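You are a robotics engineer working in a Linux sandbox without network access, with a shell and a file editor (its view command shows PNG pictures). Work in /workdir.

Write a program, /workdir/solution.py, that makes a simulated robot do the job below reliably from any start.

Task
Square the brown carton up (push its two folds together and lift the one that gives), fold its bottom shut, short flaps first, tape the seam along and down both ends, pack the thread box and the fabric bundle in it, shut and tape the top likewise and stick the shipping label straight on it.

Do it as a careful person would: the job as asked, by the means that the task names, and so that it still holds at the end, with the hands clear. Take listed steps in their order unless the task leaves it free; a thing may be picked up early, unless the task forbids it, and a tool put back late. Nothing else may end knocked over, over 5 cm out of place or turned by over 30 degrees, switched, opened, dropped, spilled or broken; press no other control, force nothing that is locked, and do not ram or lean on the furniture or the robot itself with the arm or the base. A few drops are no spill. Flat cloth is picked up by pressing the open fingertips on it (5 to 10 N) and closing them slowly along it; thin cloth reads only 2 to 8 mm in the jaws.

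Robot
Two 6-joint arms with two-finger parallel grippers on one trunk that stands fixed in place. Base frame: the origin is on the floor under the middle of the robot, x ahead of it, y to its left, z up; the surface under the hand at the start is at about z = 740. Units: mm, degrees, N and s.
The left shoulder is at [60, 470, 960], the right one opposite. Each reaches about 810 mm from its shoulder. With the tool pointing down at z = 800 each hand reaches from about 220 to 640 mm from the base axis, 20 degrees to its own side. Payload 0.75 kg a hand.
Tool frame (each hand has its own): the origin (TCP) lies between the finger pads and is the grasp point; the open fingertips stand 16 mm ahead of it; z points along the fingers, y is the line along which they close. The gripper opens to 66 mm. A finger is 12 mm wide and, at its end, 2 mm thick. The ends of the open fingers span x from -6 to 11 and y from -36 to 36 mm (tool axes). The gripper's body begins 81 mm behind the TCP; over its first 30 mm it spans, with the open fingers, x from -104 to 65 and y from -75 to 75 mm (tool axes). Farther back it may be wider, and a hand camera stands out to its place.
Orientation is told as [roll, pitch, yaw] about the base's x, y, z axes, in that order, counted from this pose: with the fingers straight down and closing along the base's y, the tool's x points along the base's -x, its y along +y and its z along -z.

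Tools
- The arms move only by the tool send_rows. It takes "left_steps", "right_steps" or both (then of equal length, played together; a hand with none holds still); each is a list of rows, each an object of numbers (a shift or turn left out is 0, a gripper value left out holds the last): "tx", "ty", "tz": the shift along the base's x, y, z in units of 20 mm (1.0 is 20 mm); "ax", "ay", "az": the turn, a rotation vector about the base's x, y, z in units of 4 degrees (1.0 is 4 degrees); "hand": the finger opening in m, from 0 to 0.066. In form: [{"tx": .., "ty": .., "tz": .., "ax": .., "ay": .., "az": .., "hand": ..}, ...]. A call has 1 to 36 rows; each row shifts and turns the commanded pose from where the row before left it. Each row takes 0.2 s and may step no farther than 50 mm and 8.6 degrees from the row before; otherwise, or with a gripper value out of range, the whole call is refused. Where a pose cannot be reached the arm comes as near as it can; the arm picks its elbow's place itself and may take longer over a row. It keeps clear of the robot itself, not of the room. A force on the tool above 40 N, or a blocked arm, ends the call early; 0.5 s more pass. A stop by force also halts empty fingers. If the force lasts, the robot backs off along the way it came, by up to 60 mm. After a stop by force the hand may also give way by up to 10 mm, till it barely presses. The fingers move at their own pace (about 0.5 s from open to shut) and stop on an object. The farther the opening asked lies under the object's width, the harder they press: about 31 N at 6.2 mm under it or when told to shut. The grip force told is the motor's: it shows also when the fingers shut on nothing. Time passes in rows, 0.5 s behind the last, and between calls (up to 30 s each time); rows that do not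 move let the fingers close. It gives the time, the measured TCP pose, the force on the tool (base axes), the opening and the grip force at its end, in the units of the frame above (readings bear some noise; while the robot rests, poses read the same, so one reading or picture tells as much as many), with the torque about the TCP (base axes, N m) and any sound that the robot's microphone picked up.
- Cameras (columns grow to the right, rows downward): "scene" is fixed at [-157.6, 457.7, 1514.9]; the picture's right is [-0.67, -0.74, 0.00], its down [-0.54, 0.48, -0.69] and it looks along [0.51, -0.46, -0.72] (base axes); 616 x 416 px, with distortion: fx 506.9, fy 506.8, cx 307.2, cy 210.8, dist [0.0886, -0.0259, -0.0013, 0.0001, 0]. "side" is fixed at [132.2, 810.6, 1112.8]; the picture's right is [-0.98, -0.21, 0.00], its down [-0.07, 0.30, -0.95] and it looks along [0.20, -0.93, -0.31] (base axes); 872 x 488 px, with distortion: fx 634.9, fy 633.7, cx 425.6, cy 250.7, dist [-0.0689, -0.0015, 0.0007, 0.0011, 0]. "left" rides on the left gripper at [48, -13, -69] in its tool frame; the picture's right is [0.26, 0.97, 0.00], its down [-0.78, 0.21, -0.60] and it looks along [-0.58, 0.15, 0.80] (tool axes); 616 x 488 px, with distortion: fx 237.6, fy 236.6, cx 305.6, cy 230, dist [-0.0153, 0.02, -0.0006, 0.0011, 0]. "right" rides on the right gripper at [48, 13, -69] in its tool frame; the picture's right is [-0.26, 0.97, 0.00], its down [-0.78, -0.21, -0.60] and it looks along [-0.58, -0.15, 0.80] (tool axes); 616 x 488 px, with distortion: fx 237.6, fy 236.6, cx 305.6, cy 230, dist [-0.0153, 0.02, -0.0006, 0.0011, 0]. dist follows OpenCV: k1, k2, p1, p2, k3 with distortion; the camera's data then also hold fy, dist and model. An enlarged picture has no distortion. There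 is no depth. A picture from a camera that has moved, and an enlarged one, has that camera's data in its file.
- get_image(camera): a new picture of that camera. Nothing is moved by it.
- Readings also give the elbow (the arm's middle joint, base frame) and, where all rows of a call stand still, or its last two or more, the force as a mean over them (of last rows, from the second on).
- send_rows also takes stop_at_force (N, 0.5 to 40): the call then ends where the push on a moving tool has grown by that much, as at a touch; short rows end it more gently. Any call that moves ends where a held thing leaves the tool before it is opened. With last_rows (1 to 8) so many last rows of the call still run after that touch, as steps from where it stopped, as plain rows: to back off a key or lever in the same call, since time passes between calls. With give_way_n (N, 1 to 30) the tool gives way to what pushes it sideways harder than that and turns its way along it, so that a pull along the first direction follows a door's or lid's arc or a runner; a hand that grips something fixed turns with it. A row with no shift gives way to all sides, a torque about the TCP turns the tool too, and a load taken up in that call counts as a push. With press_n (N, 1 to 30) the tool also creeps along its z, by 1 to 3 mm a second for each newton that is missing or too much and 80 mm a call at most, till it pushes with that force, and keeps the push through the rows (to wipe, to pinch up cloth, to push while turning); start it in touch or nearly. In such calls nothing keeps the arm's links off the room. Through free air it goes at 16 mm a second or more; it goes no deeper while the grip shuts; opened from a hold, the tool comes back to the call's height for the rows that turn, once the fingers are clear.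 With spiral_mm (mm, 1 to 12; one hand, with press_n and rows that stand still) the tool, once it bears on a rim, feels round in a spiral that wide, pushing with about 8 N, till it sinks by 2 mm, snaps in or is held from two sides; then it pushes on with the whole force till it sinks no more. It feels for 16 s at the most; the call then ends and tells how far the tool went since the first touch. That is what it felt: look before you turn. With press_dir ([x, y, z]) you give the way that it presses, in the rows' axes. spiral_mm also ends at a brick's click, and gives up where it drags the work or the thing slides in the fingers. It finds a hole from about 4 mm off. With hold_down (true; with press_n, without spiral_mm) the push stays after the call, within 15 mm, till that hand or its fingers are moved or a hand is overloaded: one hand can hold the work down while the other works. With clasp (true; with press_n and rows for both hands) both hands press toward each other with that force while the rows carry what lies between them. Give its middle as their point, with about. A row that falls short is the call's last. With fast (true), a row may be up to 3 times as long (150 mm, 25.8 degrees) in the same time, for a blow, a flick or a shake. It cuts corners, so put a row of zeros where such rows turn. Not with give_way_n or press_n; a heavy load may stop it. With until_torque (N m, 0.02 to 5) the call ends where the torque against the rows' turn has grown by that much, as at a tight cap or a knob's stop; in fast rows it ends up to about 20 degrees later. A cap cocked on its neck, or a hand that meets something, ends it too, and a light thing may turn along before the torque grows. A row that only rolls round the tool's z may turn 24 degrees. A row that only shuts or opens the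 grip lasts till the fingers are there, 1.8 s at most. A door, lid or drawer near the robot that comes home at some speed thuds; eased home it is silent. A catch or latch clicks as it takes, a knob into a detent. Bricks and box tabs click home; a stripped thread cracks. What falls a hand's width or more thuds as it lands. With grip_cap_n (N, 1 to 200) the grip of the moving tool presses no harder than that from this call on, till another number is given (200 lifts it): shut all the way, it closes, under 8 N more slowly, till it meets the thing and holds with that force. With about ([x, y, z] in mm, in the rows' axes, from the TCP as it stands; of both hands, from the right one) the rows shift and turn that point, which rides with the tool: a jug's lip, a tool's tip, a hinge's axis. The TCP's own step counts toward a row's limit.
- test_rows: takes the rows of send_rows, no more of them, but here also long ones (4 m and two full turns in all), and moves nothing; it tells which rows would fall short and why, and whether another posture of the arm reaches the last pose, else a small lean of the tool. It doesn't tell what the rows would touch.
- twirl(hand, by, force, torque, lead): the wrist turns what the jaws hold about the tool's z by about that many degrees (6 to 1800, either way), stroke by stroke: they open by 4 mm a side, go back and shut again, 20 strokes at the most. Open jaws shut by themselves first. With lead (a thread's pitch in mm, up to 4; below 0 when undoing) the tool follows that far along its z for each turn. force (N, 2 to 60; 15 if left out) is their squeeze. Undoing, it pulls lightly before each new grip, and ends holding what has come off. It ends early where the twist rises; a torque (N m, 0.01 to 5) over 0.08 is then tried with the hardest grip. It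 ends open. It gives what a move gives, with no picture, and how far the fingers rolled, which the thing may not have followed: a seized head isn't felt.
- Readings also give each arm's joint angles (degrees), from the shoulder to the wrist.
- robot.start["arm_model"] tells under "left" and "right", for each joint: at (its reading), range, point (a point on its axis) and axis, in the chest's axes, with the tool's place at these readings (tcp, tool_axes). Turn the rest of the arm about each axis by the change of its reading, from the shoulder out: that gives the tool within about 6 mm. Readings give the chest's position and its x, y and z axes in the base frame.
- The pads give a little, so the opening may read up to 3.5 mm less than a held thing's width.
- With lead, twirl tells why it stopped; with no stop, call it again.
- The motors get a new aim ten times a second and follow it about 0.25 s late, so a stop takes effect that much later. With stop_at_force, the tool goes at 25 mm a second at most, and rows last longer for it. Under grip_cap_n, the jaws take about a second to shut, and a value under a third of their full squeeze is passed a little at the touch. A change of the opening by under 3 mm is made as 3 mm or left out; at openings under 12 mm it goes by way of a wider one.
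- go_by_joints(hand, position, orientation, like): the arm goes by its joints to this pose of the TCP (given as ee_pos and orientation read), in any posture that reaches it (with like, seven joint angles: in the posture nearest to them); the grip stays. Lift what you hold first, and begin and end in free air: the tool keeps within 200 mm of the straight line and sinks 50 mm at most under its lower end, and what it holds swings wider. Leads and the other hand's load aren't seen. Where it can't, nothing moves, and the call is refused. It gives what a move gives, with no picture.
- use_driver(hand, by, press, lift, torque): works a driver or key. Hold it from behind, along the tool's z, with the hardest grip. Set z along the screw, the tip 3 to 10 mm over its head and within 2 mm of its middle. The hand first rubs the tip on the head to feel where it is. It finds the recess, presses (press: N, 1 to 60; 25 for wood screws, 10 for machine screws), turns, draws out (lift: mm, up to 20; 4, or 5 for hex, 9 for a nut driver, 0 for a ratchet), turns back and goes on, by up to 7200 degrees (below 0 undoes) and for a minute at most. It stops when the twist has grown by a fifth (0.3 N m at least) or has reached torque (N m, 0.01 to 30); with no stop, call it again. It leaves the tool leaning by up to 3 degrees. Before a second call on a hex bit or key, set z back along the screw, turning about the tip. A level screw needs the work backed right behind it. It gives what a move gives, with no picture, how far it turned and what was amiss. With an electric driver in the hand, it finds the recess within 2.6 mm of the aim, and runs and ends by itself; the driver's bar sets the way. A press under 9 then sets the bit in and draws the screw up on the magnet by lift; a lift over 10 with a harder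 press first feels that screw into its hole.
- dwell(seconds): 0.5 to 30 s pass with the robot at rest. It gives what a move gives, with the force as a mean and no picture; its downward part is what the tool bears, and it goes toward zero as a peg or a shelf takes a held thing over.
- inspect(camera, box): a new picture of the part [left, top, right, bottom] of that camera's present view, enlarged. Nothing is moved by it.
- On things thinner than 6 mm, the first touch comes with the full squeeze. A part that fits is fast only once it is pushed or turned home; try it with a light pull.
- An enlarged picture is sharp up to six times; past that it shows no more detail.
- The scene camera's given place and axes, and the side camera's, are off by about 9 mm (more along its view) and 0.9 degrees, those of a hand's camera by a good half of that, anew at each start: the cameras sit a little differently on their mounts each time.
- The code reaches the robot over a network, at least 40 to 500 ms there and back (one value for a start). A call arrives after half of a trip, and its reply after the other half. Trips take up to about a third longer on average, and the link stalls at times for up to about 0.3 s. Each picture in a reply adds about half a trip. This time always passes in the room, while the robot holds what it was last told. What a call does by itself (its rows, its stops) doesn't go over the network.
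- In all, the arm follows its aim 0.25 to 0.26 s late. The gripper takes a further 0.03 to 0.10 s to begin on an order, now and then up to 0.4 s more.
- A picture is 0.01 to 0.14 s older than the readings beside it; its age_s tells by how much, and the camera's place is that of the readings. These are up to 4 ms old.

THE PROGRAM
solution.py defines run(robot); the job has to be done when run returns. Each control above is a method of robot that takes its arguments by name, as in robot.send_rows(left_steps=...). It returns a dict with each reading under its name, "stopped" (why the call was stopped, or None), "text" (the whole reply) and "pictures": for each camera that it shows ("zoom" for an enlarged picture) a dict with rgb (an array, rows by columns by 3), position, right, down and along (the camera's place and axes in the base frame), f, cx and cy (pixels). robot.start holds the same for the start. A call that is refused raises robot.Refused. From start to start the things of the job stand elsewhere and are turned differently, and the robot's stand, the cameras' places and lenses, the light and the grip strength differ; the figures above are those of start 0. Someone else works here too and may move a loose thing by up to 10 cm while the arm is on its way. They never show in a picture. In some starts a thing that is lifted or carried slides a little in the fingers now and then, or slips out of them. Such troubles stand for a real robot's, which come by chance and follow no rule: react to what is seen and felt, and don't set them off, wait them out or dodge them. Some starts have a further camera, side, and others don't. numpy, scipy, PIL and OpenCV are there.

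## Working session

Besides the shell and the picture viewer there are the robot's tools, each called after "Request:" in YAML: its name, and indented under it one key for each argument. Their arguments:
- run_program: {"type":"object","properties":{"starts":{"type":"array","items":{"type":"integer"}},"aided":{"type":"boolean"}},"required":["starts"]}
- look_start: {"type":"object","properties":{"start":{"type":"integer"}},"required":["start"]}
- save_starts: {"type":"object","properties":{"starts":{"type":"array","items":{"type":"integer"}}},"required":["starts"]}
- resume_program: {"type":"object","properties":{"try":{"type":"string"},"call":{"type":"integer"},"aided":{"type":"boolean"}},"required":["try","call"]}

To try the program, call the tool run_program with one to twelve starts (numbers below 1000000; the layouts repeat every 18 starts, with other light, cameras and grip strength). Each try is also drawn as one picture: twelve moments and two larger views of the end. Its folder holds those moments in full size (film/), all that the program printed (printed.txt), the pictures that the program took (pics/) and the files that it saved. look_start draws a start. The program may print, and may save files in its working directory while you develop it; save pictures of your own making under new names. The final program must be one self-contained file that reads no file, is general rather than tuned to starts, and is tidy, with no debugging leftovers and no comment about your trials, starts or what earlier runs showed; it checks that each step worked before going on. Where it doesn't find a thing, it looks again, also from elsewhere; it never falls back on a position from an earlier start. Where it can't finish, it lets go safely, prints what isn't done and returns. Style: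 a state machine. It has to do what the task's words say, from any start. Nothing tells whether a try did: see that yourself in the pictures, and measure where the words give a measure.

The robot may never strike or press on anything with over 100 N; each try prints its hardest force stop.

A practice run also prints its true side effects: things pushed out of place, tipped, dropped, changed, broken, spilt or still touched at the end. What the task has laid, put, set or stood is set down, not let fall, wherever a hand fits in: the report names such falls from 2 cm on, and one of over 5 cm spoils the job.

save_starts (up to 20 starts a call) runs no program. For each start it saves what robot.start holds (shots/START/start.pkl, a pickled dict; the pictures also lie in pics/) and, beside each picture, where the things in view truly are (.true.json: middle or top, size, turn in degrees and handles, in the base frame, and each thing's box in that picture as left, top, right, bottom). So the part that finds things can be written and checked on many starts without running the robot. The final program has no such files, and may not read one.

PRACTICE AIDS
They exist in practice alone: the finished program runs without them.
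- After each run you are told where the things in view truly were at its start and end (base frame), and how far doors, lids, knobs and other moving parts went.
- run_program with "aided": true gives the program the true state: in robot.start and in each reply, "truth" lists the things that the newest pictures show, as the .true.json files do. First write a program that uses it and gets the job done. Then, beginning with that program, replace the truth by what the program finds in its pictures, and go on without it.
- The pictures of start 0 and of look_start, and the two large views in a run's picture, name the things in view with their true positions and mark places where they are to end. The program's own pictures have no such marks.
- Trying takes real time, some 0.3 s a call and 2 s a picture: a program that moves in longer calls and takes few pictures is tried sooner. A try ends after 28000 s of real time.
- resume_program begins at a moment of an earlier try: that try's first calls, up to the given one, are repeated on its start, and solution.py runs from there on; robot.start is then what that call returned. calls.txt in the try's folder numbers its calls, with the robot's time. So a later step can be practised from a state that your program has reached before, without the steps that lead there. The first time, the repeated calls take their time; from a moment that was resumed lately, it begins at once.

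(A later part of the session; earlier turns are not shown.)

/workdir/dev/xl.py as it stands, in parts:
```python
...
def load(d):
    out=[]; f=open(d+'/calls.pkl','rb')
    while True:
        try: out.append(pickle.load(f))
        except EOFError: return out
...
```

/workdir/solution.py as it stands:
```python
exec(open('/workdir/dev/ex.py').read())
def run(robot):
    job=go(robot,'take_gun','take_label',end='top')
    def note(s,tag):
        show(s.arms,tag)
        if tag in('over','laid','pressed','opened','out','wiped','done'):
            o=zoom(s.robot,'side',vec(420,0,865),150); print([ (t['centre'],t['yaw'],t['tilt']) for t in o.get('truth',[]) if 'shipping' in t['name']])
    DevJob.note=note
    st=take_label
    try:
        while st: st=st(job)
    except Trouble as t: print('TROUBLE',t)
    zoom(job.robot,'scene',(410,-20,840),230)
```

```bash
cd /workdir; ls runs | tail -80 | tr '\n' ' '; for r in 023 025 026 028; do echo "=== $r"; cat runs/${r}*/solution.py; done
```

```text
002_start0 003_start0 004_start0 005_start0 006_start0 007_start0 008_start0 009_start0 010_start0 011_start0 012_start0 013_start0 014_start0 015_start0 016_start0 016_start18 016_start36 017_start0 018_start0 018_start18 018_start36 018_start54 019_start0 020_start0 020_start18 021_start0 022_start0 023_start0 024_start0 025_start0 026_start0 027_start0 028_start0 029_start0 030_start0 031_start0 032_start0 033_start0 034_start0 035_start0 036_start0 037_start0 038_start0 039_start0 040_start0 041_start0 041_start18 042_start0 043_start0 044_start0 045_start0 046_start0 047_start0 048_start0 049_start0 050_start0 051_start0 052_start0 053_start0 054_start0 055_start0 056_start0 057_start0 058_start0 059_start0 060_start0 061_start0 062_start0 063_start0 064_start0 065_start0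 066_start0 067_start0 068_start0 069_start0 === 023
exec(open('/workdir/dev/ex.py').read())
def lean(h,t,x): return axes((0,-SIDE[h]*sin(t),-cos(t)),x=x)
def down(A,g,grips):
    A.swing({h:p.shifted((0,0,50)) for h,p in g.items()},grips=grips)
    g={h:p.shifted((0,0,-45)) for h,p in g.items()}; A.move(g,step=14); A.settle(g)
    A.shift({h:(0,0,-17+g[h].p[2]-A.at[h].p[2]) for h in g},step=5)
def run(robot):
    log(); robot=Rec(robot); A=Arms(robot)
    T=truth(A); LOW=(2.5,-33,TIP)
    c=T['brown carton']['centre']; X=c[0]; yL=c[1]+107; yR=c[1]-257
    down(A,{'left':tool((X,yL+18,800),lean('left',18,-EY)),'right':tool((X,yR-18,800),lean('right',3,EY))},{'left':56,'right':56})
    A.shift({'left':(0,-26,4),'right':(0,12,5)},step=5); show(A,'in')
    A.shift({'right':(0,0,0)},rows=6,press_n=14,press_dir=[0,1,0],hold_down=True)
    for f,dz in[(14,30),(18,0),(18,12)]: A.shift({'right':(0,0,dz)},rows=7,press_n=f,press_dir=[0,1,0],hold_down=True)
    show(A,'snap'); T=truth(A); A.aim['right']=A.aim['right'].shifted((0,22,0))
    yB=T['brown carton']['centre'][1]-105
    def R(t): return vec(X,yB-150*cos(t),743.5+150*sin(t))
    t0=wall(T)
    if t0<6: return
    off=vec(0,-6,6)
    A.move({'right':[Pose(R(t)+off+(0,0,8),A.aim['right'].R) for t in np.arange(t0+15,71,5)]},step=14); show(A,'70'); T=truth(A)
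    A.move({'right':[Pose(R(t)+off+(0,-12,0),A.aim['right'].R) for t in np.arange(60,14,-5)]},step=20); A.shift({'right':(0,-10,60)}); show(A); T=truth(A,'rest')
    A.aim['right'].p[:2]=A.at['right'].p[:2]
    for tmax in(110,125,140):
        c=T['brown carton']['centre']; X=c[0]; yL=c[1]+107; yB=c[1]-105; t0=wall(T)
        if t0>85 or t0<12: break
        if tmax>110:
            down(A,{'left':tool((X,yL+14,800),lean('left',20,-EY))},{'left':56}); A.shift({'left':(0,-14,4)},step=5)
        def vee(t,tau,s):
            Rt=lean('right',tau,-EX); corner=R(t)+3.5*vec(0,-sin(t),-cos(t))
            return tool(corner+s*(Rt[:,2] if t<90-tau else vec(0,cos(t),-sin(t))),Rt,LOW)
        p=vee(t0,28,12); A.swing({'right':p.shifted((0,-22,50))},grips={'right':66}); A.move({'right':p.shifted((0,-18,-5))},step=15); show(A,'under')
        A.move({'right':[vee(t,28,12).shifted((0,0,6)) for t in np.linspace(t0,72,8)]},step=14); show(A,'72'); T=truth(A)
        if wall(T)<55: zoom(robot,'scene',(X,-40,830),400); return
        A.move({'right':vee(73,28,34).shifted((0,0,-20))},step=8); show(A,'clamp'); truth(A)
        A.shift({'left':(0,30,30)}); A.shift({'left':(0,60,110)}); truth(A,'left gone')
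        ts=np.arange(78,tmax+1,4.); tau=np.interp(ts,[78,130],[28,16])
        A.move({'right':[vee(t,a,68*sin(a)/sin(t)+2).shifted((0,0,-18)) for t,a in zip(ts,tau)]},step=12); show(A,f'to {tmax}'); truth(A)
        zoom(robot,'scene',(X,-40,830),400)
        A.shift({'right':(0,-40,50)},step=10); A.shift({'right':(0,-90,50)},step=20); T=truth(A,'rest')
=== 025
exec(open('/workdir/dev/ex.py').read())
def lean(h,t,x): return axes((0,-SIDE[h]*sin(t),-cos(t)),x=x)
def run(robot):
    log(); robot=Rec(robot); A=Arms(robot)
    T=truth(A); X=345.; yB=T['brown carton']['centre'][1]-105; t0=wall(T)
    A.aim['left']=A.aim['left'].shifted((0,-6,-5))
    A.move({'left':A.aim['left'].turned((-18,0,0),A.aim['left']((6,0,TIP)))},spin=3); show(A,'left 36')
    tau=20; Rt=lean('right',tau,-EX); UP=(2.5,33,TIP)
    def vee(t):
        corner=vec(X,yB-150*cos(t)-3.5*sin(t),743.5+150*sin(t)+3.5)
        b=66/cos(tau) if t<90-tau else 66*cos(tau)+66*sin(tau)*cos(t)/sin(t)
        return tool(corner+(0,b,0),Rt,UP)
    p=vee(t0); A.swing({'right':p.shifted((0,-22,50))},grips={'right':66}); A.move({'right':p.shifted((0,-20,6))},step=15); show(A,'under')
    A.move({'right':[vee(t).shifted((0,0,4)) for t in np.linspace(t0,60,6)]},step=14); show(A,'60'); T=truth(A)
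    if wall(T)<45: zoom(robot,'scene',(X,-40,830),400); return
    A.move({'right':[vee(t).shifted((0,0,-b)) for t,b in[(70,3),(78,10),(85,18)]]},step=8); show(A,'85'); truth(A)
    A.shift({'left':(0,30,25)},step=10); A.shift({'left':(0,70,130)}); T=truth(A,'left gone')
    if wall(T)<60: return
    for ts in[[(95,18),(105,15),(110,12)],[(118,9),(125,6)],[(132,3),(140,0)]]:
        A.move({'right':[vee(t).shifted((0,0,-b)) for t,b in ts]},step=8); show(A,f'to {ts[-1]}',['right']); truth(A)
    zoom(robot,'scene',(X,-40,830),400)
    A.move({'right':[vee(t).shifted((0,-6,12)) for t in (130,120,110,100,90,80)]},step=12); truth(A)
    A.shift({'right':(0,-40,50)},step=20); T=truth(A,'rest')
    A.grip({'right':56},rows=20); truth(A,'later')
=== 026
exec(open('/workdir/dev/ex.py').read())
def clasp(c,yaw,half,beta,az):
    out={}
    for h in HANDS:
        n=rz(yaw)@vec(0,-SIDE[h],0); d=rz(yaw)@ry(az)@vec(0,0,-1)
        out[h]=tool(c-n*half,axes(cos(beta)*n+sin(beta)*d,x=n),(9,0,TIP))
    return out
def carry(A,c,yaw,half,moves,az=0,beta=45,sq=10):
    g=clasp(c,yaw,half+35,beta,az)
    A.swing({h:p.shifted((0,0,90)) for h,p in g.items()},grips={'left':66,'right':66}); A.move(g); A.settle(g); show(A,'beside')
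    n={h:rz(yaw)@vec(0,-SIDE[h],0) for h in HANDS}
    A.shift({h:n[h]*(35+sq) for h in HANDS},step=5); show(A,'clasped')
    B=Pose(c); rel={h:B.inv()@A.aim[h] for h in HANDS}
    print('ease',[[int(ease(h,m@rel[h])) for m in moves] for h in HANDS])
    k=len(moves)//2
    for part in(moves[:k],moves[k:]):
        ok=A.move({h:[m@rel[h] for m in part] for h in HANDS},step=12,spin=4); show(A,'carried'); tb(A,'',('side',))
        if not ok: return False
    A.shift({h:-moves[-1].R@n[h]*45 for h in HANDS},step=6); A.shift({h:(0,0,100) for h in HANDS}); return True
def run(robot):
    log(); robot=Rec(robot); A=Arms(robot)
    T=tb(A,'start'); X=347.; yB=-107
    Rt=lean('right',20,-EX); UP=(2.5,33,TIP)
    def vee(t): return tool(vec(X,yB-150*cos(t)-3.5*sin(t)+66*cos(20)+66*sin(20)*cos(t)/sin(t),747+150*sin(t)),Rt,UP)
    p=vee(82); A.swing({'right':p.shifted((0,-15,60))}); A.move({'right':p.shifted((0,-12,14))}); A.settle({'right':p.shifted((0,-12,14))})
    A.move({'right':[vee(t).shifted((0,0,-b)) for t,b in[(82,14),(92,16),(105,12),(115,8),(125,6),(135,6),(143,6)]]},step=8); show(A,'143',['right']); T=tb(A,'',('side',))
    A.move({'right':[vee(t).shifted((0,-6,12)) for t in (130,120,110,100,90,80)]},step=12)
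    A.shift({'right':(0,-40,50)},step=20); T=tb(A,'rest'); c=T['B'].p
    def m(s):
        a=90*s; p=c+(vec(410,0,0)-c)*s; p[2]=740+126.5*sin(a)+78.5*cos(a)+(12 if 0<s<1 else 0); return Pose(p,ry(a))
    moves=[Pose(c+(0,0,20))]+[m(s) for s in np.arange(1,12)/12]+[m(1).shifted((0,0,12)),m(1).shifted((0,0,-3))]
    if not carry(A,c,0,108.5,moves,az=-45): return
    tb(A,'stood')
=== 028
exec(open('/workdir/dev/ex.py').read())
def run(robot):
    log(); robot=Rec(robot); A=Arms(robot)
    T=tb(A,'start'); c=T['B'].p
    R=axes((cos(30),0,-sin(30)),x=(0,0,-1))
    g={h:Pose(c+(-103,SIDE[h]*106.7,39),R).turned((0,0,-SIDE[h]*12),c+(-46,SIDE[h]*105,0)) for h in HANDS}
    print([ease(h,g[h]) for h in HANDS])
    A.swing({h:p.shifted((-55,0,110)) for h,p in g.items()},grips={'left':50,'right':50})
    pre={h:p.shifted(-55*R[:,2]-(0,SIDE[h]*6,0)) for h,p in g.items()}; A.move(pre); A.settle(pre); show(A,'before')
    if not A.shift({h:55*R[:,2] for h in HANDS},step=10): return show(A)
    A.settle(g); A.grip({'left':0,'right':0},rows=5); show(A,'pinched'); tb(A,'',('side',))
    B=Pose(c); rel={h:B.inv()@A.aim[h] for h in HANDS}
    def m(s):
        a=90*s; p=c+(vec(340,-15,0)-c)*s; p[2]=740+126.5*sin(a)+78.5*cos(a)+(14 if 0<s<1 else 0); return Pose(p,ry(a))
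    moves=[Pose(c+(0,0,20))]+[m(s) for s in np.arange(1,12)/12]+[m(1).shifted((0,0,14)),m(1).shifted((0,0,0))]
    print('ease',[[int(ease(h,m@rel[h])) for m in moves] for h in HANDS])
    for part in(moves[:6],moves[6:-1],moves[-1:]):
        ok=A.move({h:[m@rel[h] for m in part] for h in HANDS},step=14,spin=4); show(A,'carried'); tb(A,'')
        if not ok: return
    A.grip({'left':40,'right':40}); A.shift({h:(0,SIDE[h]*10,45) for h in HANDS}); T=tb(A,'stood'); c=T['B'].p
    if abs(T['B'].R[2,2])<0.98: return
    zh=c[2]+46.5
    def f(h,a,r=58): return tool((c[0],c[1]+SIDE[h]*(105-r*sin(a)+3.5*cos(a)),zh+r*cos(a)+3.5*sin(a)),lean(h,25,(0,-SIDE[h],0)),(6,0,TIP))
    g={h:f(h,0).shifted((0,SIDE[h]*35,0)) for h in HANDS}
    A.swing({h:p.shifted((0,0,70)) for h,p in g.items()},grips={'left':30,'right':30}); A.move(g); A.settle(g)
    for top in(90,120,140):
        A.move({h:[f(h,a) for a in np.arange(0 if top==90 else 50,top+1,10)] for h in HANDS},step=10); show(A,f'fold {top}'); tb(A,'')
        zoom(robot,'scene',c+(0,0,50),400)
        A.move({h:[f(h,a) for a in np.arange(top,20,-20)] for h in HANDS},step=14); tb(A,'rest')
```

```bash
cd /workdir; for r in 023 025 026 028; do echo "=== $r"; cat runs/${r}*/log.txt | cut -c1-220 | head -40; done; cat dev/xl.py | head -140
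```

```text
=== 023
   T  C[345.0, 10.0, 742.0] yaw-90.0 tilt0 bwK=178 bbfK=0 btfK=0 ltf=0 fbf=0 lw=2 ftf=0 lbf=0
in#6 | l tip 346 117 740 lead -1 -8 -6 F -8 13 8 g56 | r tip 342 -262 741 lead 2 8 -6 F -7 -11 4 g56  
snap#10 | l tip 347 119 739 lead -2 -10 -6 F -6 16 14 g56 | r tip 339 -257 761 lead 5 2 15 F -3 -28 -7 g56  
   T  C[345.0, 6.0, 742.0] yaw-91.0 tilt0 lw=9 bwK=171 lbf=0 ltf=0 rbf=-0 btfK=0 bbfK=0 fbf=0 ftf=0
70#12 | l tip 347 119 740 lead -2 -10 -6 F -3 13 11 g56 | r tip 344 -157 884 lead 1 0 -2 F -8 -12 -1 g56  
   T  C[347.0, 2.0, 744.0] yaw-90.0 tilt1 lw=73 rw=73 lbf=0 ltf=0 bwK=107 rbf=-0 bbfK=0 btfK=0 fbf=0 ftf=0
#15 | l tip 346 116 740 lead -1 -7 -6 F -2 9 7 g56 | r tip 337 -267 826 lead 8 -4 7 F -3 0 -7 g56  
   T rest C[345.0, 1.0, 742.0] yaw-90.0 tilt0 lw=20 lbf=0 ltf=0 bwK=160 rbf=-0 fbf=0 ftf=0 bbfK=0 btfK=0
under#18 | l tip 345 114 740 lead -1 -5 -6 F -1 7 7 g56 | r tip 356 -226 801 lead -8 -3 -9 F 3 0 5 g66  
72#19 | l tip 345 114 740 lead -1 -5 -6 F -1 7 9 g56 | r tip 353 -122 896 lead -5 1 -1 F -10 -10 -2 g66  
   T  C[343.0, 1.0, 767.0] yaw-91.0 tilt14 rw=48 bwK=132 lw=48 btfK=0 rbf=-0 lbf=0 ltf=0 bbfK=0 fbf=0 ftf=0
=== 025
   T  C[345.0, 1.0, 742.0] yaw-90.0 tilt0 lw=20 lbf=0 ltf=0 bwK=160 rbf=-0 fbf=0 ftf=0 bbfK=0 btfK=0
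left 36#2 | l tip 345 107 741 lead 0 2 -8 F 0 0 6 g56 | r tip 338 -267 827 lead -1 0 -1 F -1 0 -7 g56  
under#4 | l tip 345 107 741 lead 0 2 -8 F 0 -1 7 g56 | r tip 355 -224 807 lead -8 -3 -14 F 3 1 5 g66  
60#5 | l tip 348 112 740 lead -2 -3 -7 F -2 11 16 g56 | r tip 358 -150 885 lead -11 7 -15 F -9 -16 12 g66  
   T  C[347.0, -2.0, 742.0] yaw-90.0 tilt0 lw=61 bwK=119 rw=61 ltf=0 btfK=0 lbf=0 bbfK=0 rbf=-0 ftf=0 fbf=0
85#7 | l tip 351 113 741 lead -5 -4 -7 F 1 9 11 g56 | r tip 357 -81 907 lead -10 -6 -39 F -9 -12 25 g65  
   T  C[347.0, -2.0, 742.0] yaw-90.0 tilt0 lw=90 bwK=90 ltf=0 rw=90 lbf=0 btfK=0 bbfK=0 rbf=-0 ftf=0 fbf=0
   T left gone C[347.0, -2.0, 742.0] yaw-90.0 tilt0 bwK=90 rw=90 btfK=0 bbfK=0 lw=90 rbf=-0 lbf=0 ltf=0 ftf=0 fbf=0
to (110, 12)#12 | r tip 356 -23 897 lead -9 -9 -32 F -6 -5 14 g64  
   T  C[347.0, -2.0, 742.0] yaw-90.0 tilt0 bwK=68 rw=112 btfK=0 lw=112 bbfK=0 lbf=0 rbf=-0 ltf=0 ftf=0 fbf=0
to (125, 6)#14 | r tip 353 -7 860 lead -6 1 -7 F -10 -14 1 g66  
   T  C[343.0, -23.0, 742.0] yaw-89.0 tilt0 bwK=48 btfK=0 lw=132 bbfK=0 rbf=-0 ltf=0 ftf=0 lbf=0 fbf=0
to (140, 0)#16 | r tip 356 13 853 lead -9 1 -21 F -9 -16 14 g66  
   T  C[346.0, -7.0, 742.0] yaw-89.0 tilt0 bwK=45 lw=135 btfK=0 rbf=-0 bbfK=0 lbf=0 ltf=0 ftf=0 fbf=0
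   T  C[346.0, -2.0, 742.0] yaw-89.0 tilt0 bwK=97 rw=83 rtf=0 btfK=0 rbf=-0 bbfK=0 lw=83 ltf=0 lbf=0 ftf=0 fbf=0
   T rest C[346.0, -2.0, 742.0] yaw-89.0 tilt0 bwK=98 rw=82 lw=82 btfK=0 rtf=0 ltf=0 lbf=0 bbfK=0 rbf=-0 ftf=0
   T later C[346.0, -2.0, 742.0] yaw-89.0 tilt0 bwK=98 rw=82 lw=82 btfK=0 rtf=0 ltf=0 lbf=0 bbfK=0 rbf=-0 ftf=0
=== 026
   T start c 346 -12 818 x -3 100 0 z 100 3 0 kw=98 lw=82 rw=82
143#6 | r tip 349 7 841 lead 1 5 -21 F -10 -16 14 g66  
   T  c 346 52 796 x -2 100 -1 z 100 2 0 kw=45 lw=135
   T rest c 346 -10 818 x -2 100 0 z 100 2 0 kw=93 lw=87 rw=87
beside#15 | l tip 350 141 812 lead -1 -3 -9 F -4 5 5 g66 | r tip 351 -159 814 lead 5 4 -11 F -7 -4 6 g66  
clasped#16 | l tip 354 105 808 lead -5 -12 -5 F -4 12 5 g66 | r tip 356 -123 809 lead 0 13 -6 F -5 -13 6 g66  
ease [[0, 13, 13, 12, 17, 24, 32, 40, 46, 42, 38, 33, 28, 27], [8, 20, 18, 17, 20, 26, 33, 40, 45, 42, 38, 33, 28, 26]]
carried#17 | l tip 369 101 891 lead 0 -3 -7 F -10 8 1 g66 | r tip 370 -109 888 lead 4 4 -9 F -11 -7 1 g66  
   T  c 344 16 836 x 0 98 -18 z 100 0 0 kw=115 lw=65 rw=65
carried#19 | l tip 395 91 900 lead 0 12 -38 F -11 0 23 g64 | r tip 390 -105 862 lead 5 4 -8 F -10 -6 4 g66  
   T  c 339 26 843 x 14 96 -23 z 98 -16 -9 ktf=2 kw=127 ftf=5 lw=53 rw=53
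   T stood c 332 45 818 x 14 99 0 z 99 -14 0 kw=95 lw=85 rw=85
=== 028
   T start c 346 -10 818 x -2 100 0 z 100 2 0 kw=93 lw=87 rw=87
[31.501371329465684, 28.884053025871424]
before#6 | l tip 211 101 875 lead -4 -3 -6 F 2 7 2 g50 | r tip 210 -119 875 lead 2 6 -10 F 1 -9 1 g50  
pinched#11 | l tip 258 105 848 lead -2 0 -8 F 2 0 1 g2 | r tip 258 -126 850 lead 2 4 -4 F 2 5 -1 g2  
   T  c 349 -10 820 x 0 100 0 z 100 0 0 kw=91 lbf=-13 lw=89 rbf=-11 rw=89
ease [[32, 45, 41, 40, 42, 46, 52, 58, 50, 43, 36, 28, 21, 24], [32, 42, 38, 38, 41, 46, 52, 57, 50, 42, 35, 28, 22, 24]]
carried#13 | l tip 284 102 961 lead 1 2 3 F -2 -1 -5 g2 | r tip 288 -127 967 lead 4 2 0 F -1 0 -6 g2  
   T  c 340 -15 883 x 0 100 -4 z 78 -3 -63 kw=93 lbf=-11 lw=87 rbf=-12 rw=87
carried#16 | l tip 362 100 975 lead 0 0 -4 F -15 11 -4 g2 | r tip 364 -129 973 lead 3 1 -8 F -15 -10 -7 g2  
   T  c 332 -16 882 x -1 100 -2 z -1 -2 -100 kw=92 lbf=-11 lw=88 rbf=-11 rw=88
carried#19 | l tip 363 100 965 lead -2 0 -8 F 2 -1 4 g2 | r tip 366 -128 965 lead 1 1 -13 F 4 4 5 g2  
   T  c 334 -16 872 x -1 100 -3 z -1 -3 -100 kw=92 lbf=-10 lw=88 rbf=-11 rw=88
   T stood c 338 -16 866 x -3 100 0 z 0 0 -100 kw=92 lw=88 rw=88
fold 90#29 | l tip 343 38 926 lead -5 -2 -13 F 2 0 9 g30 | r tip 339 -71 930 lead -1 2 -17 F 2 1 8 g30  
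   T  c 339 -16 866 x -4 100 0 z 0 0 -100 kw=92 lbf=77 lw=88 rbf=74 rw=88
   T rest c 338 -16 866 x -3 100 0 z 0 0 -100 kw=93 lbf=40 lw=87 rbf=38 rw=87
fold 120#37 | l tip 345 37 911 lead -6 5 -27 F 5 -6 21 g31 | r tip 340 -71 917 lead -2 -4 -33 F 8 6 28 g30  
   T  c 343 -16 866 x -4 100 0 z 0 0 -100 ktf=4 kw=93 fbf=-2 lbf=95 lw=87 rbf=89 rw=87
   T rest c 339 -16 866 x -3 100 0 z 0 0 -100 kw=93 lbf=51 lw=87 rbf=48 rw=87
fold 140#45 | l tip 345 39 899 lead 0 0 0 F -2 0 -6 g30 | r tip 340 -72 920 lead 0 0 0 F -8 -7 0 g30 stopped in row 20 (right hand): the force on the tool passed its limit at 40 N (the readings are from after the stop); 
   T  c 344 -16 866 x -3 100 0 z 0 0 -100 ktf=3 kw=92 lbf=110 lw=88 rbf=86 rw=88
   T rest c 341 -16 866 x -3 100 0 z 0 0 -100 kw=92 lbf=63 lw=88 rbf=53 rw=88
"""exploration helpers (dev only)"""
import numpy as np, cv2, json
from scipy.spatial.transform import Rotation as Rot
np.set_printoptions(precision=1,suppress=True,linewidth=160)
R0=np.diag([-1.,1,-1])
def rpy2R(o): return Rot.from_euler('xyz',o,degrees=True).as_matrix()@R0
def R2rpy(R): return Rot.from_matrix(R@R0).as_euler('xyz',degrees=True)
def rv(v): return Rot.from_rotvec(np.radians(np.array(v,float))).as_matrix()
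def unit(v): v=np.array(v,float); return v/np.linalg.norm(v)
def frame(z,y=None,x=None):
    z=unit(z)
    if y is not None:
        y=np.array(y,float); y=unit(y-z*(y@z)); x=np.cross(y,z)
    else:
        x=np.array(x,float); x=unit(x-z*(x@z)); y=np.cross(z,x)
    return np.c_[x,y,z]
class X:
    def __init__(s,robot,cmd=None):
        s.r=robot; s.last=robot.start
        s.cmd={h:[np.array(s.last[h+'_ee_pos'],float),rpy2R(s.last[h+'_orientation'])] for h in('left','right')}
        if cmd: s.cmd=cmd
    def pose(s,h): return np.array(s.last[h+'_ee_pos'],float),rpy2R(s.last[h+'_orientation'])
    def show(s,tag=''):
        o=s.last
        for h in('left','right'):
            print(tag,h[0],'t',o.get('t'),'p',o[h+'_ee_pos'],'cmd',s.cmd[h][0],'o',o[h+'_orientation'],R2rpy(s.cmd[h][1]),'F',o[h+'_ft_force'],'g',o[h+'_grip_width'],o[h+'_grasp_force'],o['stopped'] or '')
    def rows(s,h,p,R,n,hand=None):
        p0,Ra=s.cmd[h]
        p=p0 if p is None else np.array(p,float); R=Ra if R is None else R
        d=(p-p0)/n/20; w=np.degrees(Rot.from_matrix(R@Ra.T).as_rotvec())/n/4
        row=dict(tx=d[0],ty=d[1],tz=d[2],ax=w[0],ay=w[1],az=w[2])
        row={k:float(v) for k,v in row.items()}
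        if hand is not None: row['hand']=hand/1000
        s.cmd[h]=[p,R]
        return [dict(row) for _ in range(n)]
    def need(s,h,p,R,step,turn):
        p0,Ra=s.cmd[h]
        a=0 if p is None else np.linalg.norm(np.array(p)-p0)/step
        b=0 if R is None else np.degrees(Rot.from_matrix(R@Ra.T).magnitude())/turn
        return max(1,int(np.ceil(max(a,b))))
    def move(s,left=None,right=None,step=30,turn=6,n=None,quiet=False,**kw):
        t={h:(tuple(v)+(None,None))[:3] for h,v in(('left',left),('right',right)) if v is not None}
        n=n or max(s.need(h,v[0],v[1],step,turn) for h,v in t.items())
        rows={h:s.rows(h,v[0],v[1],n,v[2]) for h,v in t.items()}
        for i in range(0,n,36):
            s.last=s.r.send_rows(**{h+'_steps':v[i:i+36] for h,v in rows.items()},**kw)
            if s.last['stopped']: break
        if not quiet: s.show()
        return s.last
    def truth(s,cam='scene',names=None):
        o=s.r.get_image(camera=cam)
        for t in o.get('truth',[]):
            if names is None or any(n in t['name'] for n in names):
                print('   T',t['name'].replace('brown carton','C'),{k:v for k,v in t.items() if k in('centre','top','yaw','tilt','now','pivot')})
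        return o
def project(pic,P):
    d=np.atleast_2d(np.array(P,float))-pic['position']
    u=d@pic['right']/(d@pic['along']); v=d@pic['down']/(d@pic['along'])
    if 'dist' in pic:
        k1,k2,p1,p2,k3=pic['dist']; r2=u*u+v*v; g=1+k1*r2+k2*r2*r2+k3*r2**3
        u,v=u*g+2*p1*u*v+p2*(r2+2*u*u), v*g+p1*(r2+2*v*v)+2*p2*u*v
    return np.c_[pic['f']*u+pic['cx'],pic.get('fy',pic['f'])*v+pic['cy']]
def zoom(robot,cam,P,size):
    pic=robot.start['pictures'].get(cam) if cam in('scene','side') else None
    pic=pic or robot.get_image(camera=cam)['pictures'][cam]
    c=project(pic,P)[0]; s=size*pic['f']/((np.array(P)-pic['position'])@pic['along'])
    H,W=pic['rgb'].shape[:2]; sx=s*W/H
    return robot.inspect(camera=cam,box=[int(max(0,c[0]-sx/2)),int(max(0,c[1]-s/2)),int(min(W,c[0]+sx/2)),int(min(H,c[1]+s/2))])
import sys
def log():
    sys.stdout=open('log.txt','w',buffering=1)
def tip2tcp(tip,R): return np.array(tip,float)-16*R[:,2]
def brief(o,tag=''):
    s=tag
    for t in o.get('truth',[]):
        n=t['name']
        if n=='brown carton': s+=f" C{t['centre']} yaw{t['yaw']} tilt{t['tilt']}"
        elif n.startswith('brown carton') and 'now' in t: s+=' '+''.join(w[0] for w in n.split()[2:])+('K' if 'back' in n else '')+f"={t['now']:.0f}"
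    print(s)
import pickle
class Rec:
    """wraps the robot, pickles every call"""
    def __init__(s,r):
        s._r=r; s.start=r.start; s.Refused=r.Refused; s._f=open('calls.pkl','wb'); s._n=0
        s._put('start',{},r.start)
    def _put(s,name,kw,o):
        c={k:v for k,v in o.items() if k!='pictures'}
        c['pictures']={k:{a:b for a,b in p.items() if a!='rgb'} for k,p in o.get('pictures',{}).items()}
        pickle.dump((name,kw,c),s._f); s._f.flush()
    def __getattr__(s,name):
        def f(**kw):
            o=getattr(s._r,name)(**kw); s._n+=1; s._put(name,kw,o)
            w=[str(o.get('stopped'))[:90]]*bool(o.get('stopped'))+[k[:12]+str(v)[:80] for k,v in o.items() if 'out of reach' in k or 'sound' in k or 'heard' in k]
            if w: print('  !!',s._n,w)
            return o
        return f
def load(d):
    out=[]; f=open(d+'/calls.pkl','rb')
    while True:
        try: out.append(pickle.load(f))
        except EOFError: return out
def _show(s,tag=''):
    o=s.last; t=f"{tag}#{getattr(s.r,'_n','')}"
    for h in('left','right'):
        p=np.array(o[h+'_ee_pos'])
        t+=f" {h[0]} {np.round(p).astype(int)} e{np.round(p-s.cmd[h][0]).astype(int)} F{np.round(o[h+'_ft_force']).astype(int)} g{o[h+'_grip_width']:.0f}"
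    print(' '.join(t.split()),o['stopped'] or '',[ (k,v) for k,v in o.items() if 'reach' in k or 'sound' in k or 'heard' in k] or '')
X.show=_show
def _rel(s,left=None,right=None,n=None,step=10,**kw):
    """relative move: (shift, rotvec deg, hand)"""
    t={}
    for h,v in(('left',left),('right',right)):
        if v is None: continue
        v=(tuple(v)+(None,None))[:3]
        t[h]=(s.cmd[h][0]+np.array(v[0] if v[0] is not None else [0,0,0.]), rv(v[1])@s.cmd[h][1] if v[1] is not None else None, v[2])
    return s.move(**t,n=n,step=step,**kw)
X.rel=_rel
def _sync(s,h=None):
    for k in([h] if h else('left','right')): s.cmd[k]=list(s.pose(k))
X.sync=_sync
def loadpic(f):
    p=json.load(open(f[:-4]+'.json'))
    for k in('position','right','down','along','dist'):
        if k in p: p[k]=np.array(p[k],float)
    p['rgb']=cv2.imread(f)[:,:,::-1].copy(); return p
def rectify(pic,o,ex,ey,xr,yr,res=0.4,grid=20):
    xs=np.arange(xr[0],xr[1],res); ys=np.arange(yr[1],yr[0],-res)
    Xg,Yg=np.meshgrid(xs,ys); P=np.array(o)+Xg[...,None]*np.array(ex)+Yg[...,None]*np.array(ey)
    uv=project(pic,P.reshape(-1,3)).reshape(Xg.shape+(2,)).astype(np.float32)
    im=cv2.remap(pic['rgb'][:,:,::-1].copy(),uv[...,0],uv[...,1],cv2.INTER_CUBIC)
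    if grid:
        ov=im.copy()
        for v in range(int(np.ceil(xr[0]/grid)*grid),int(xr[1]),grid):
            c=int((v-xr[0])/res); cv2.line(ov,(c,0),(c,im.shape[0]),(255,255,0),1); cv2.putText(im,str(v),(c+1,10),0,0.35,(0,255,255),1)
        for v in range(int(np.ceil(yr[0]/grid)*grid),int(yr[1]),grid):
            c=int((yr[1]-v)/res); cv2.line(ov,(0,c),(im.shape[1],c),(255,255,0),1); cv2.putText(im,str(v),(1,c-1),0,0.35,(0,255,255),1)
        im=cv2.addWeighted(im,0.75,ov,0.25,0)
    return im
```

View /workdir/start0/pics/000_scene.png

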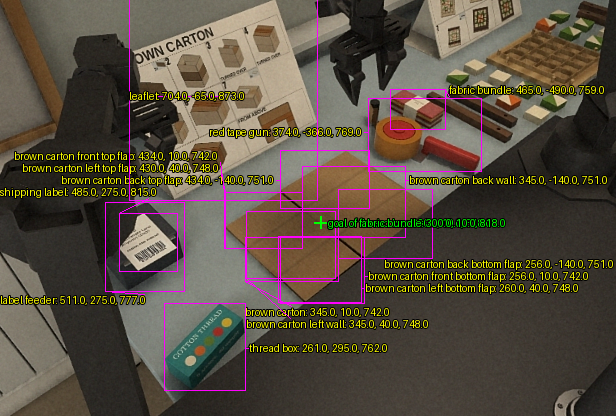

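```bash
cd /workdir; cat dev/obst.py dev/hand.py; python3 - <<'E'
import json,glob
for s in range(18):
    T={}
    for f in glob.glob(f'shots/{s}/pics/*.true.json'):
        for t in json.load(open(f))['things']: T[t['name']]=t
    g=lambda n:(' '.join(str(int(v)) for v in T[n]['centre'][:2])+' y%d'%T[n]['yaw']) if n in T else '-'
    print(s,'C',g('brown carton'),'| thr',g('thread box'),'| feed',g('label feeder'),'| gun',g('red tape gun'),'| leaf',g('leaflet'))
E
```

```text
exec(open('/workdir/dev/ex.py').read()); exec(open('/workdir/dev/hand.py').read())
TB=[(261,295,-78),(454,324,162),(337,265,-45),(416,289,-97),(401,275,-87),(403,295,-28),(564,232,-7),(398,299,-66),(351,240,161),(341,289,-83),(379,229,172),(363,278,-160),(359,307,-58),(456,277,-112),(523,310,-128),(324,261,-130),(334,281,-111),(356,289,165)]
FD=[(511,275,-90),(507,278,-56),(639,274,-100),(611,275,-90),(687,254,-72)]
GN=[(374,-366,10),(473,-332,-14),(452,-366,9),(453,-343,15),(474,-366,10),(470,-341,11)]
def obstacles(tb=True):
    o={'table':(Pose(),(200,-900,600),(900,900,740)),'platform':(Pose(),(-300,-700,600),(170,700,833)),'leaflet':(Pose((607,-65,740),ry(30)),(0,-210,0),(5,210,300))}
    if tb: o.update({f'T{i}':(flat_pose(*t),(-63,-26,0),(63,26,44)) for i,t in enumerate(TB)})
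    o.update({f'F{i}':(flat_pose(*t),(-60,-90,0),(60,59,76)) for i,t in enumerate(FD)})
    for i,t in enumerate(GN): o.update({f'G{i}{k[0]}':v for k,v in gunparts(flat_pose(*t,769)).items()})
    return o
def worstclear(h,poses,things,w=66,below=20,fingers=False):
    out={}
    for p in poses:
        for k,v in clear(h,p,things,w,fingers,below).items(): out[k]=min(v,out.get(k,99))
    return out
"""rough hand model + offline clearance checks (dev)"""
def hand_boxes(h,w=66):
    s=-SIDE[h]
    P=[block((-28,-75,-106),(25,75,-84)), block((-25,-28,-200),(25,28,-105)), block((-104,-22,-128),(-62,22,-81)), block((-65,-8,-135),(-20,8,-110)),
       block((44,s*13-9,-84),(65,s*13+9,-64)), block((20,-6,-110),(56,6,-80))]
    for k in(1,-1):
        P.append(np.array([(x,k*(w/2+y),z) for x,y,z in[(-4,0,16),(4,0,16),(-4,2,16),(4,2,16),(-14,0,-45),(18,0,-45),(-14,28,-45),(18,28,-45)]]))
        P.append(block((-14,min(k*w/2,k*(w/2+28)),-86),(18,max(k*w/2,k*(w/2+28)),-45)))
    return P
def hand_points(h,w=66,fingers=True):
    out=[]
    for P in hand_boxes(h,w)[:None if fingers else 6]:
        for i in range(8):
            for j in range(i+1,8):
                n=max(2,int(np.linalg.norm(P[i]-P[j])/12)); out.append(np.linspace(P[i],P[j],n))
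    return np.vstack(out)
def box_dist(pts,F,lo,hi):
    q=F.inv()(pts); d=np.maximum(np.array(lo)-q,q-np.array(hi)); return (np.linalg.norm(np.maximum(d,0),axis=1)+np.minimum(d.max(1),0)).min()
def panels(H,a=0,b=0,near=0,far=0):
    """H: long hinge level frame"""
    return {'Awall':(H,(-108,-78.5,-101),(108,-75,0)),'Bwall':(H,(-108,75,-101),(108,78.5,0)),'nwall':(H,(-108.5,-75,-101),(-105,75,-3)),'fwall':(H,(105,-75,-101),(108.5,75,-3)),
     'A':(H@Pose((0,-75,0),rx(-a)),(-102,-3.5,0),(102,0,76)),'B':(H@Pose((0,75,0),rx(b)),(-102,0,0),(102,3.5,76)),
     'n':(H@Pose((-105,0,-4),ry(near)),(-3.5,-72,0),(0,72,77)),'f':(H@Pose((105,0,-4),ry(-far)),(0,-72,0),(3.5,72,77))}
def clear(h,pose,things,w=66,fingers=False,below=12):
    pts=pose(hand_points(h,w,fingers)); return {n:int(d) for n,t in things.items() if (d:=box_dist(pts,*t))<below}
def hands_apart(L,R,wl=66,wr=66):
    from scipy.spatial import cKDTree
    return int(cKDTree(L(hand_points('left',wl))).query(R(hand_points('right',wr)))[0].min())
def qrange(h,poses):
    q=[inverse(h,p) for p in poses]
    if any(a is None for a in q): return 'OUT '+''.join('x' if a is None else '.' for a in q)
    q=np.degrees(np.unwrap(np.radians(np.array(q)),axis=0))
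    return f'sh<{q[:,1].max():.0f} el>{q[:,2].min():.0f} q4 {q[:,3].min():.0f}..{q[:,3].max():.0f} q5 {q[:,4].min():.0f}..{q[:,4].max():.0f} q6 {q[:,5].min():.0f}..{q[:,5].max():.0f}'
def gunparts(G): return {'handle':(G,(-153,-27,-16),(-23,-7,16)),'roll':(G,(-17,-44,-24),(89,63,24)),'plate':(G,(-30,-62,-29),(153,30,25))}
def arm_points(h,pose):
    q=inverse(h,pose); u,f,l=links(h,q); e=shoulder(h)+u@UPPER_ARM; w=e+f[:,0]*FOREARM
    return np.vstack([np.linspace(e,w,12),np.linspace(w,pose((0,0,-110)),5)])
0 C 345 10 y-90 | thr 261 295 y-78 | feed 511 275 y-90 | gun 374 -366 y10 | leaf 704 -65 y-90
1 C 485 -9 y-106 | thr 454 324 y162 | feed - | gun - | leaf -
2 C 448 53 y-91 | thr 337 265 y-45 | feed 507 278 y-56 | gun - | leaf -
3 C 362 -12 y-86 | thr 416 289 y-97 | feed - | gun 473 -332 y-14 | leaf -
4 C 479 -21 y-91 | thr 401 275 y-87 | feed 639 274 y-100 | gun 452 -366 y9 | leaf -
5 C 397 39 y-74 | thr 403 295 y-28 | feed - | gun 453 -343 y15 | leaf -
6 C 474 30 y-80 | thr 564 232 y-7 | feed - | gun - | leaf -
7 C 472 78 y-89 | thr 398 299 y-66 | feed 664 305 y-102 | gun - | leaf -
8 C 445 10 y-90 | thr 351 240 y161 | feed - | gun 474 -366 y10 | leaf -
9 C 390 3 y-111 | thr 341 289 y-83 | feed 511 275 y-90 | gun 374 -366 y10 | leaf -
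10 C 445 10 y-90 | thr 379 229 y172 | feed 611 275 y-90 | gun 474 -366 y10 | leaf -
11 C - | thr 363 278 y-160 | feed 511 275 y-90 | gun 374 -366 y10 | leaf -
12 C 411 19 y-87 | thr 359 307 y-58 | feed 511 275 y-90 | gun - | leaf -
13 C 445 40 y-90 | thr 456 277 y-112 | feed - | gun - | leaf -
14 C 379 52 y-75 | thr 523 310 y-128 | feed 687 254 y-72 | gun 470 -341 y11 | leaf -
15 C 432 51 y-117 | thr 324 261 y-130 | feed - | gun - | leaf -
16 C 395 10 y-90 | thr 334 281 y-111 | feed - | gun 424 -366 y10 | leaf -
17 C 445 10 y-90 | thr 356 289 y165 | feed 611 275 y-90 | gun - | leaf -
```

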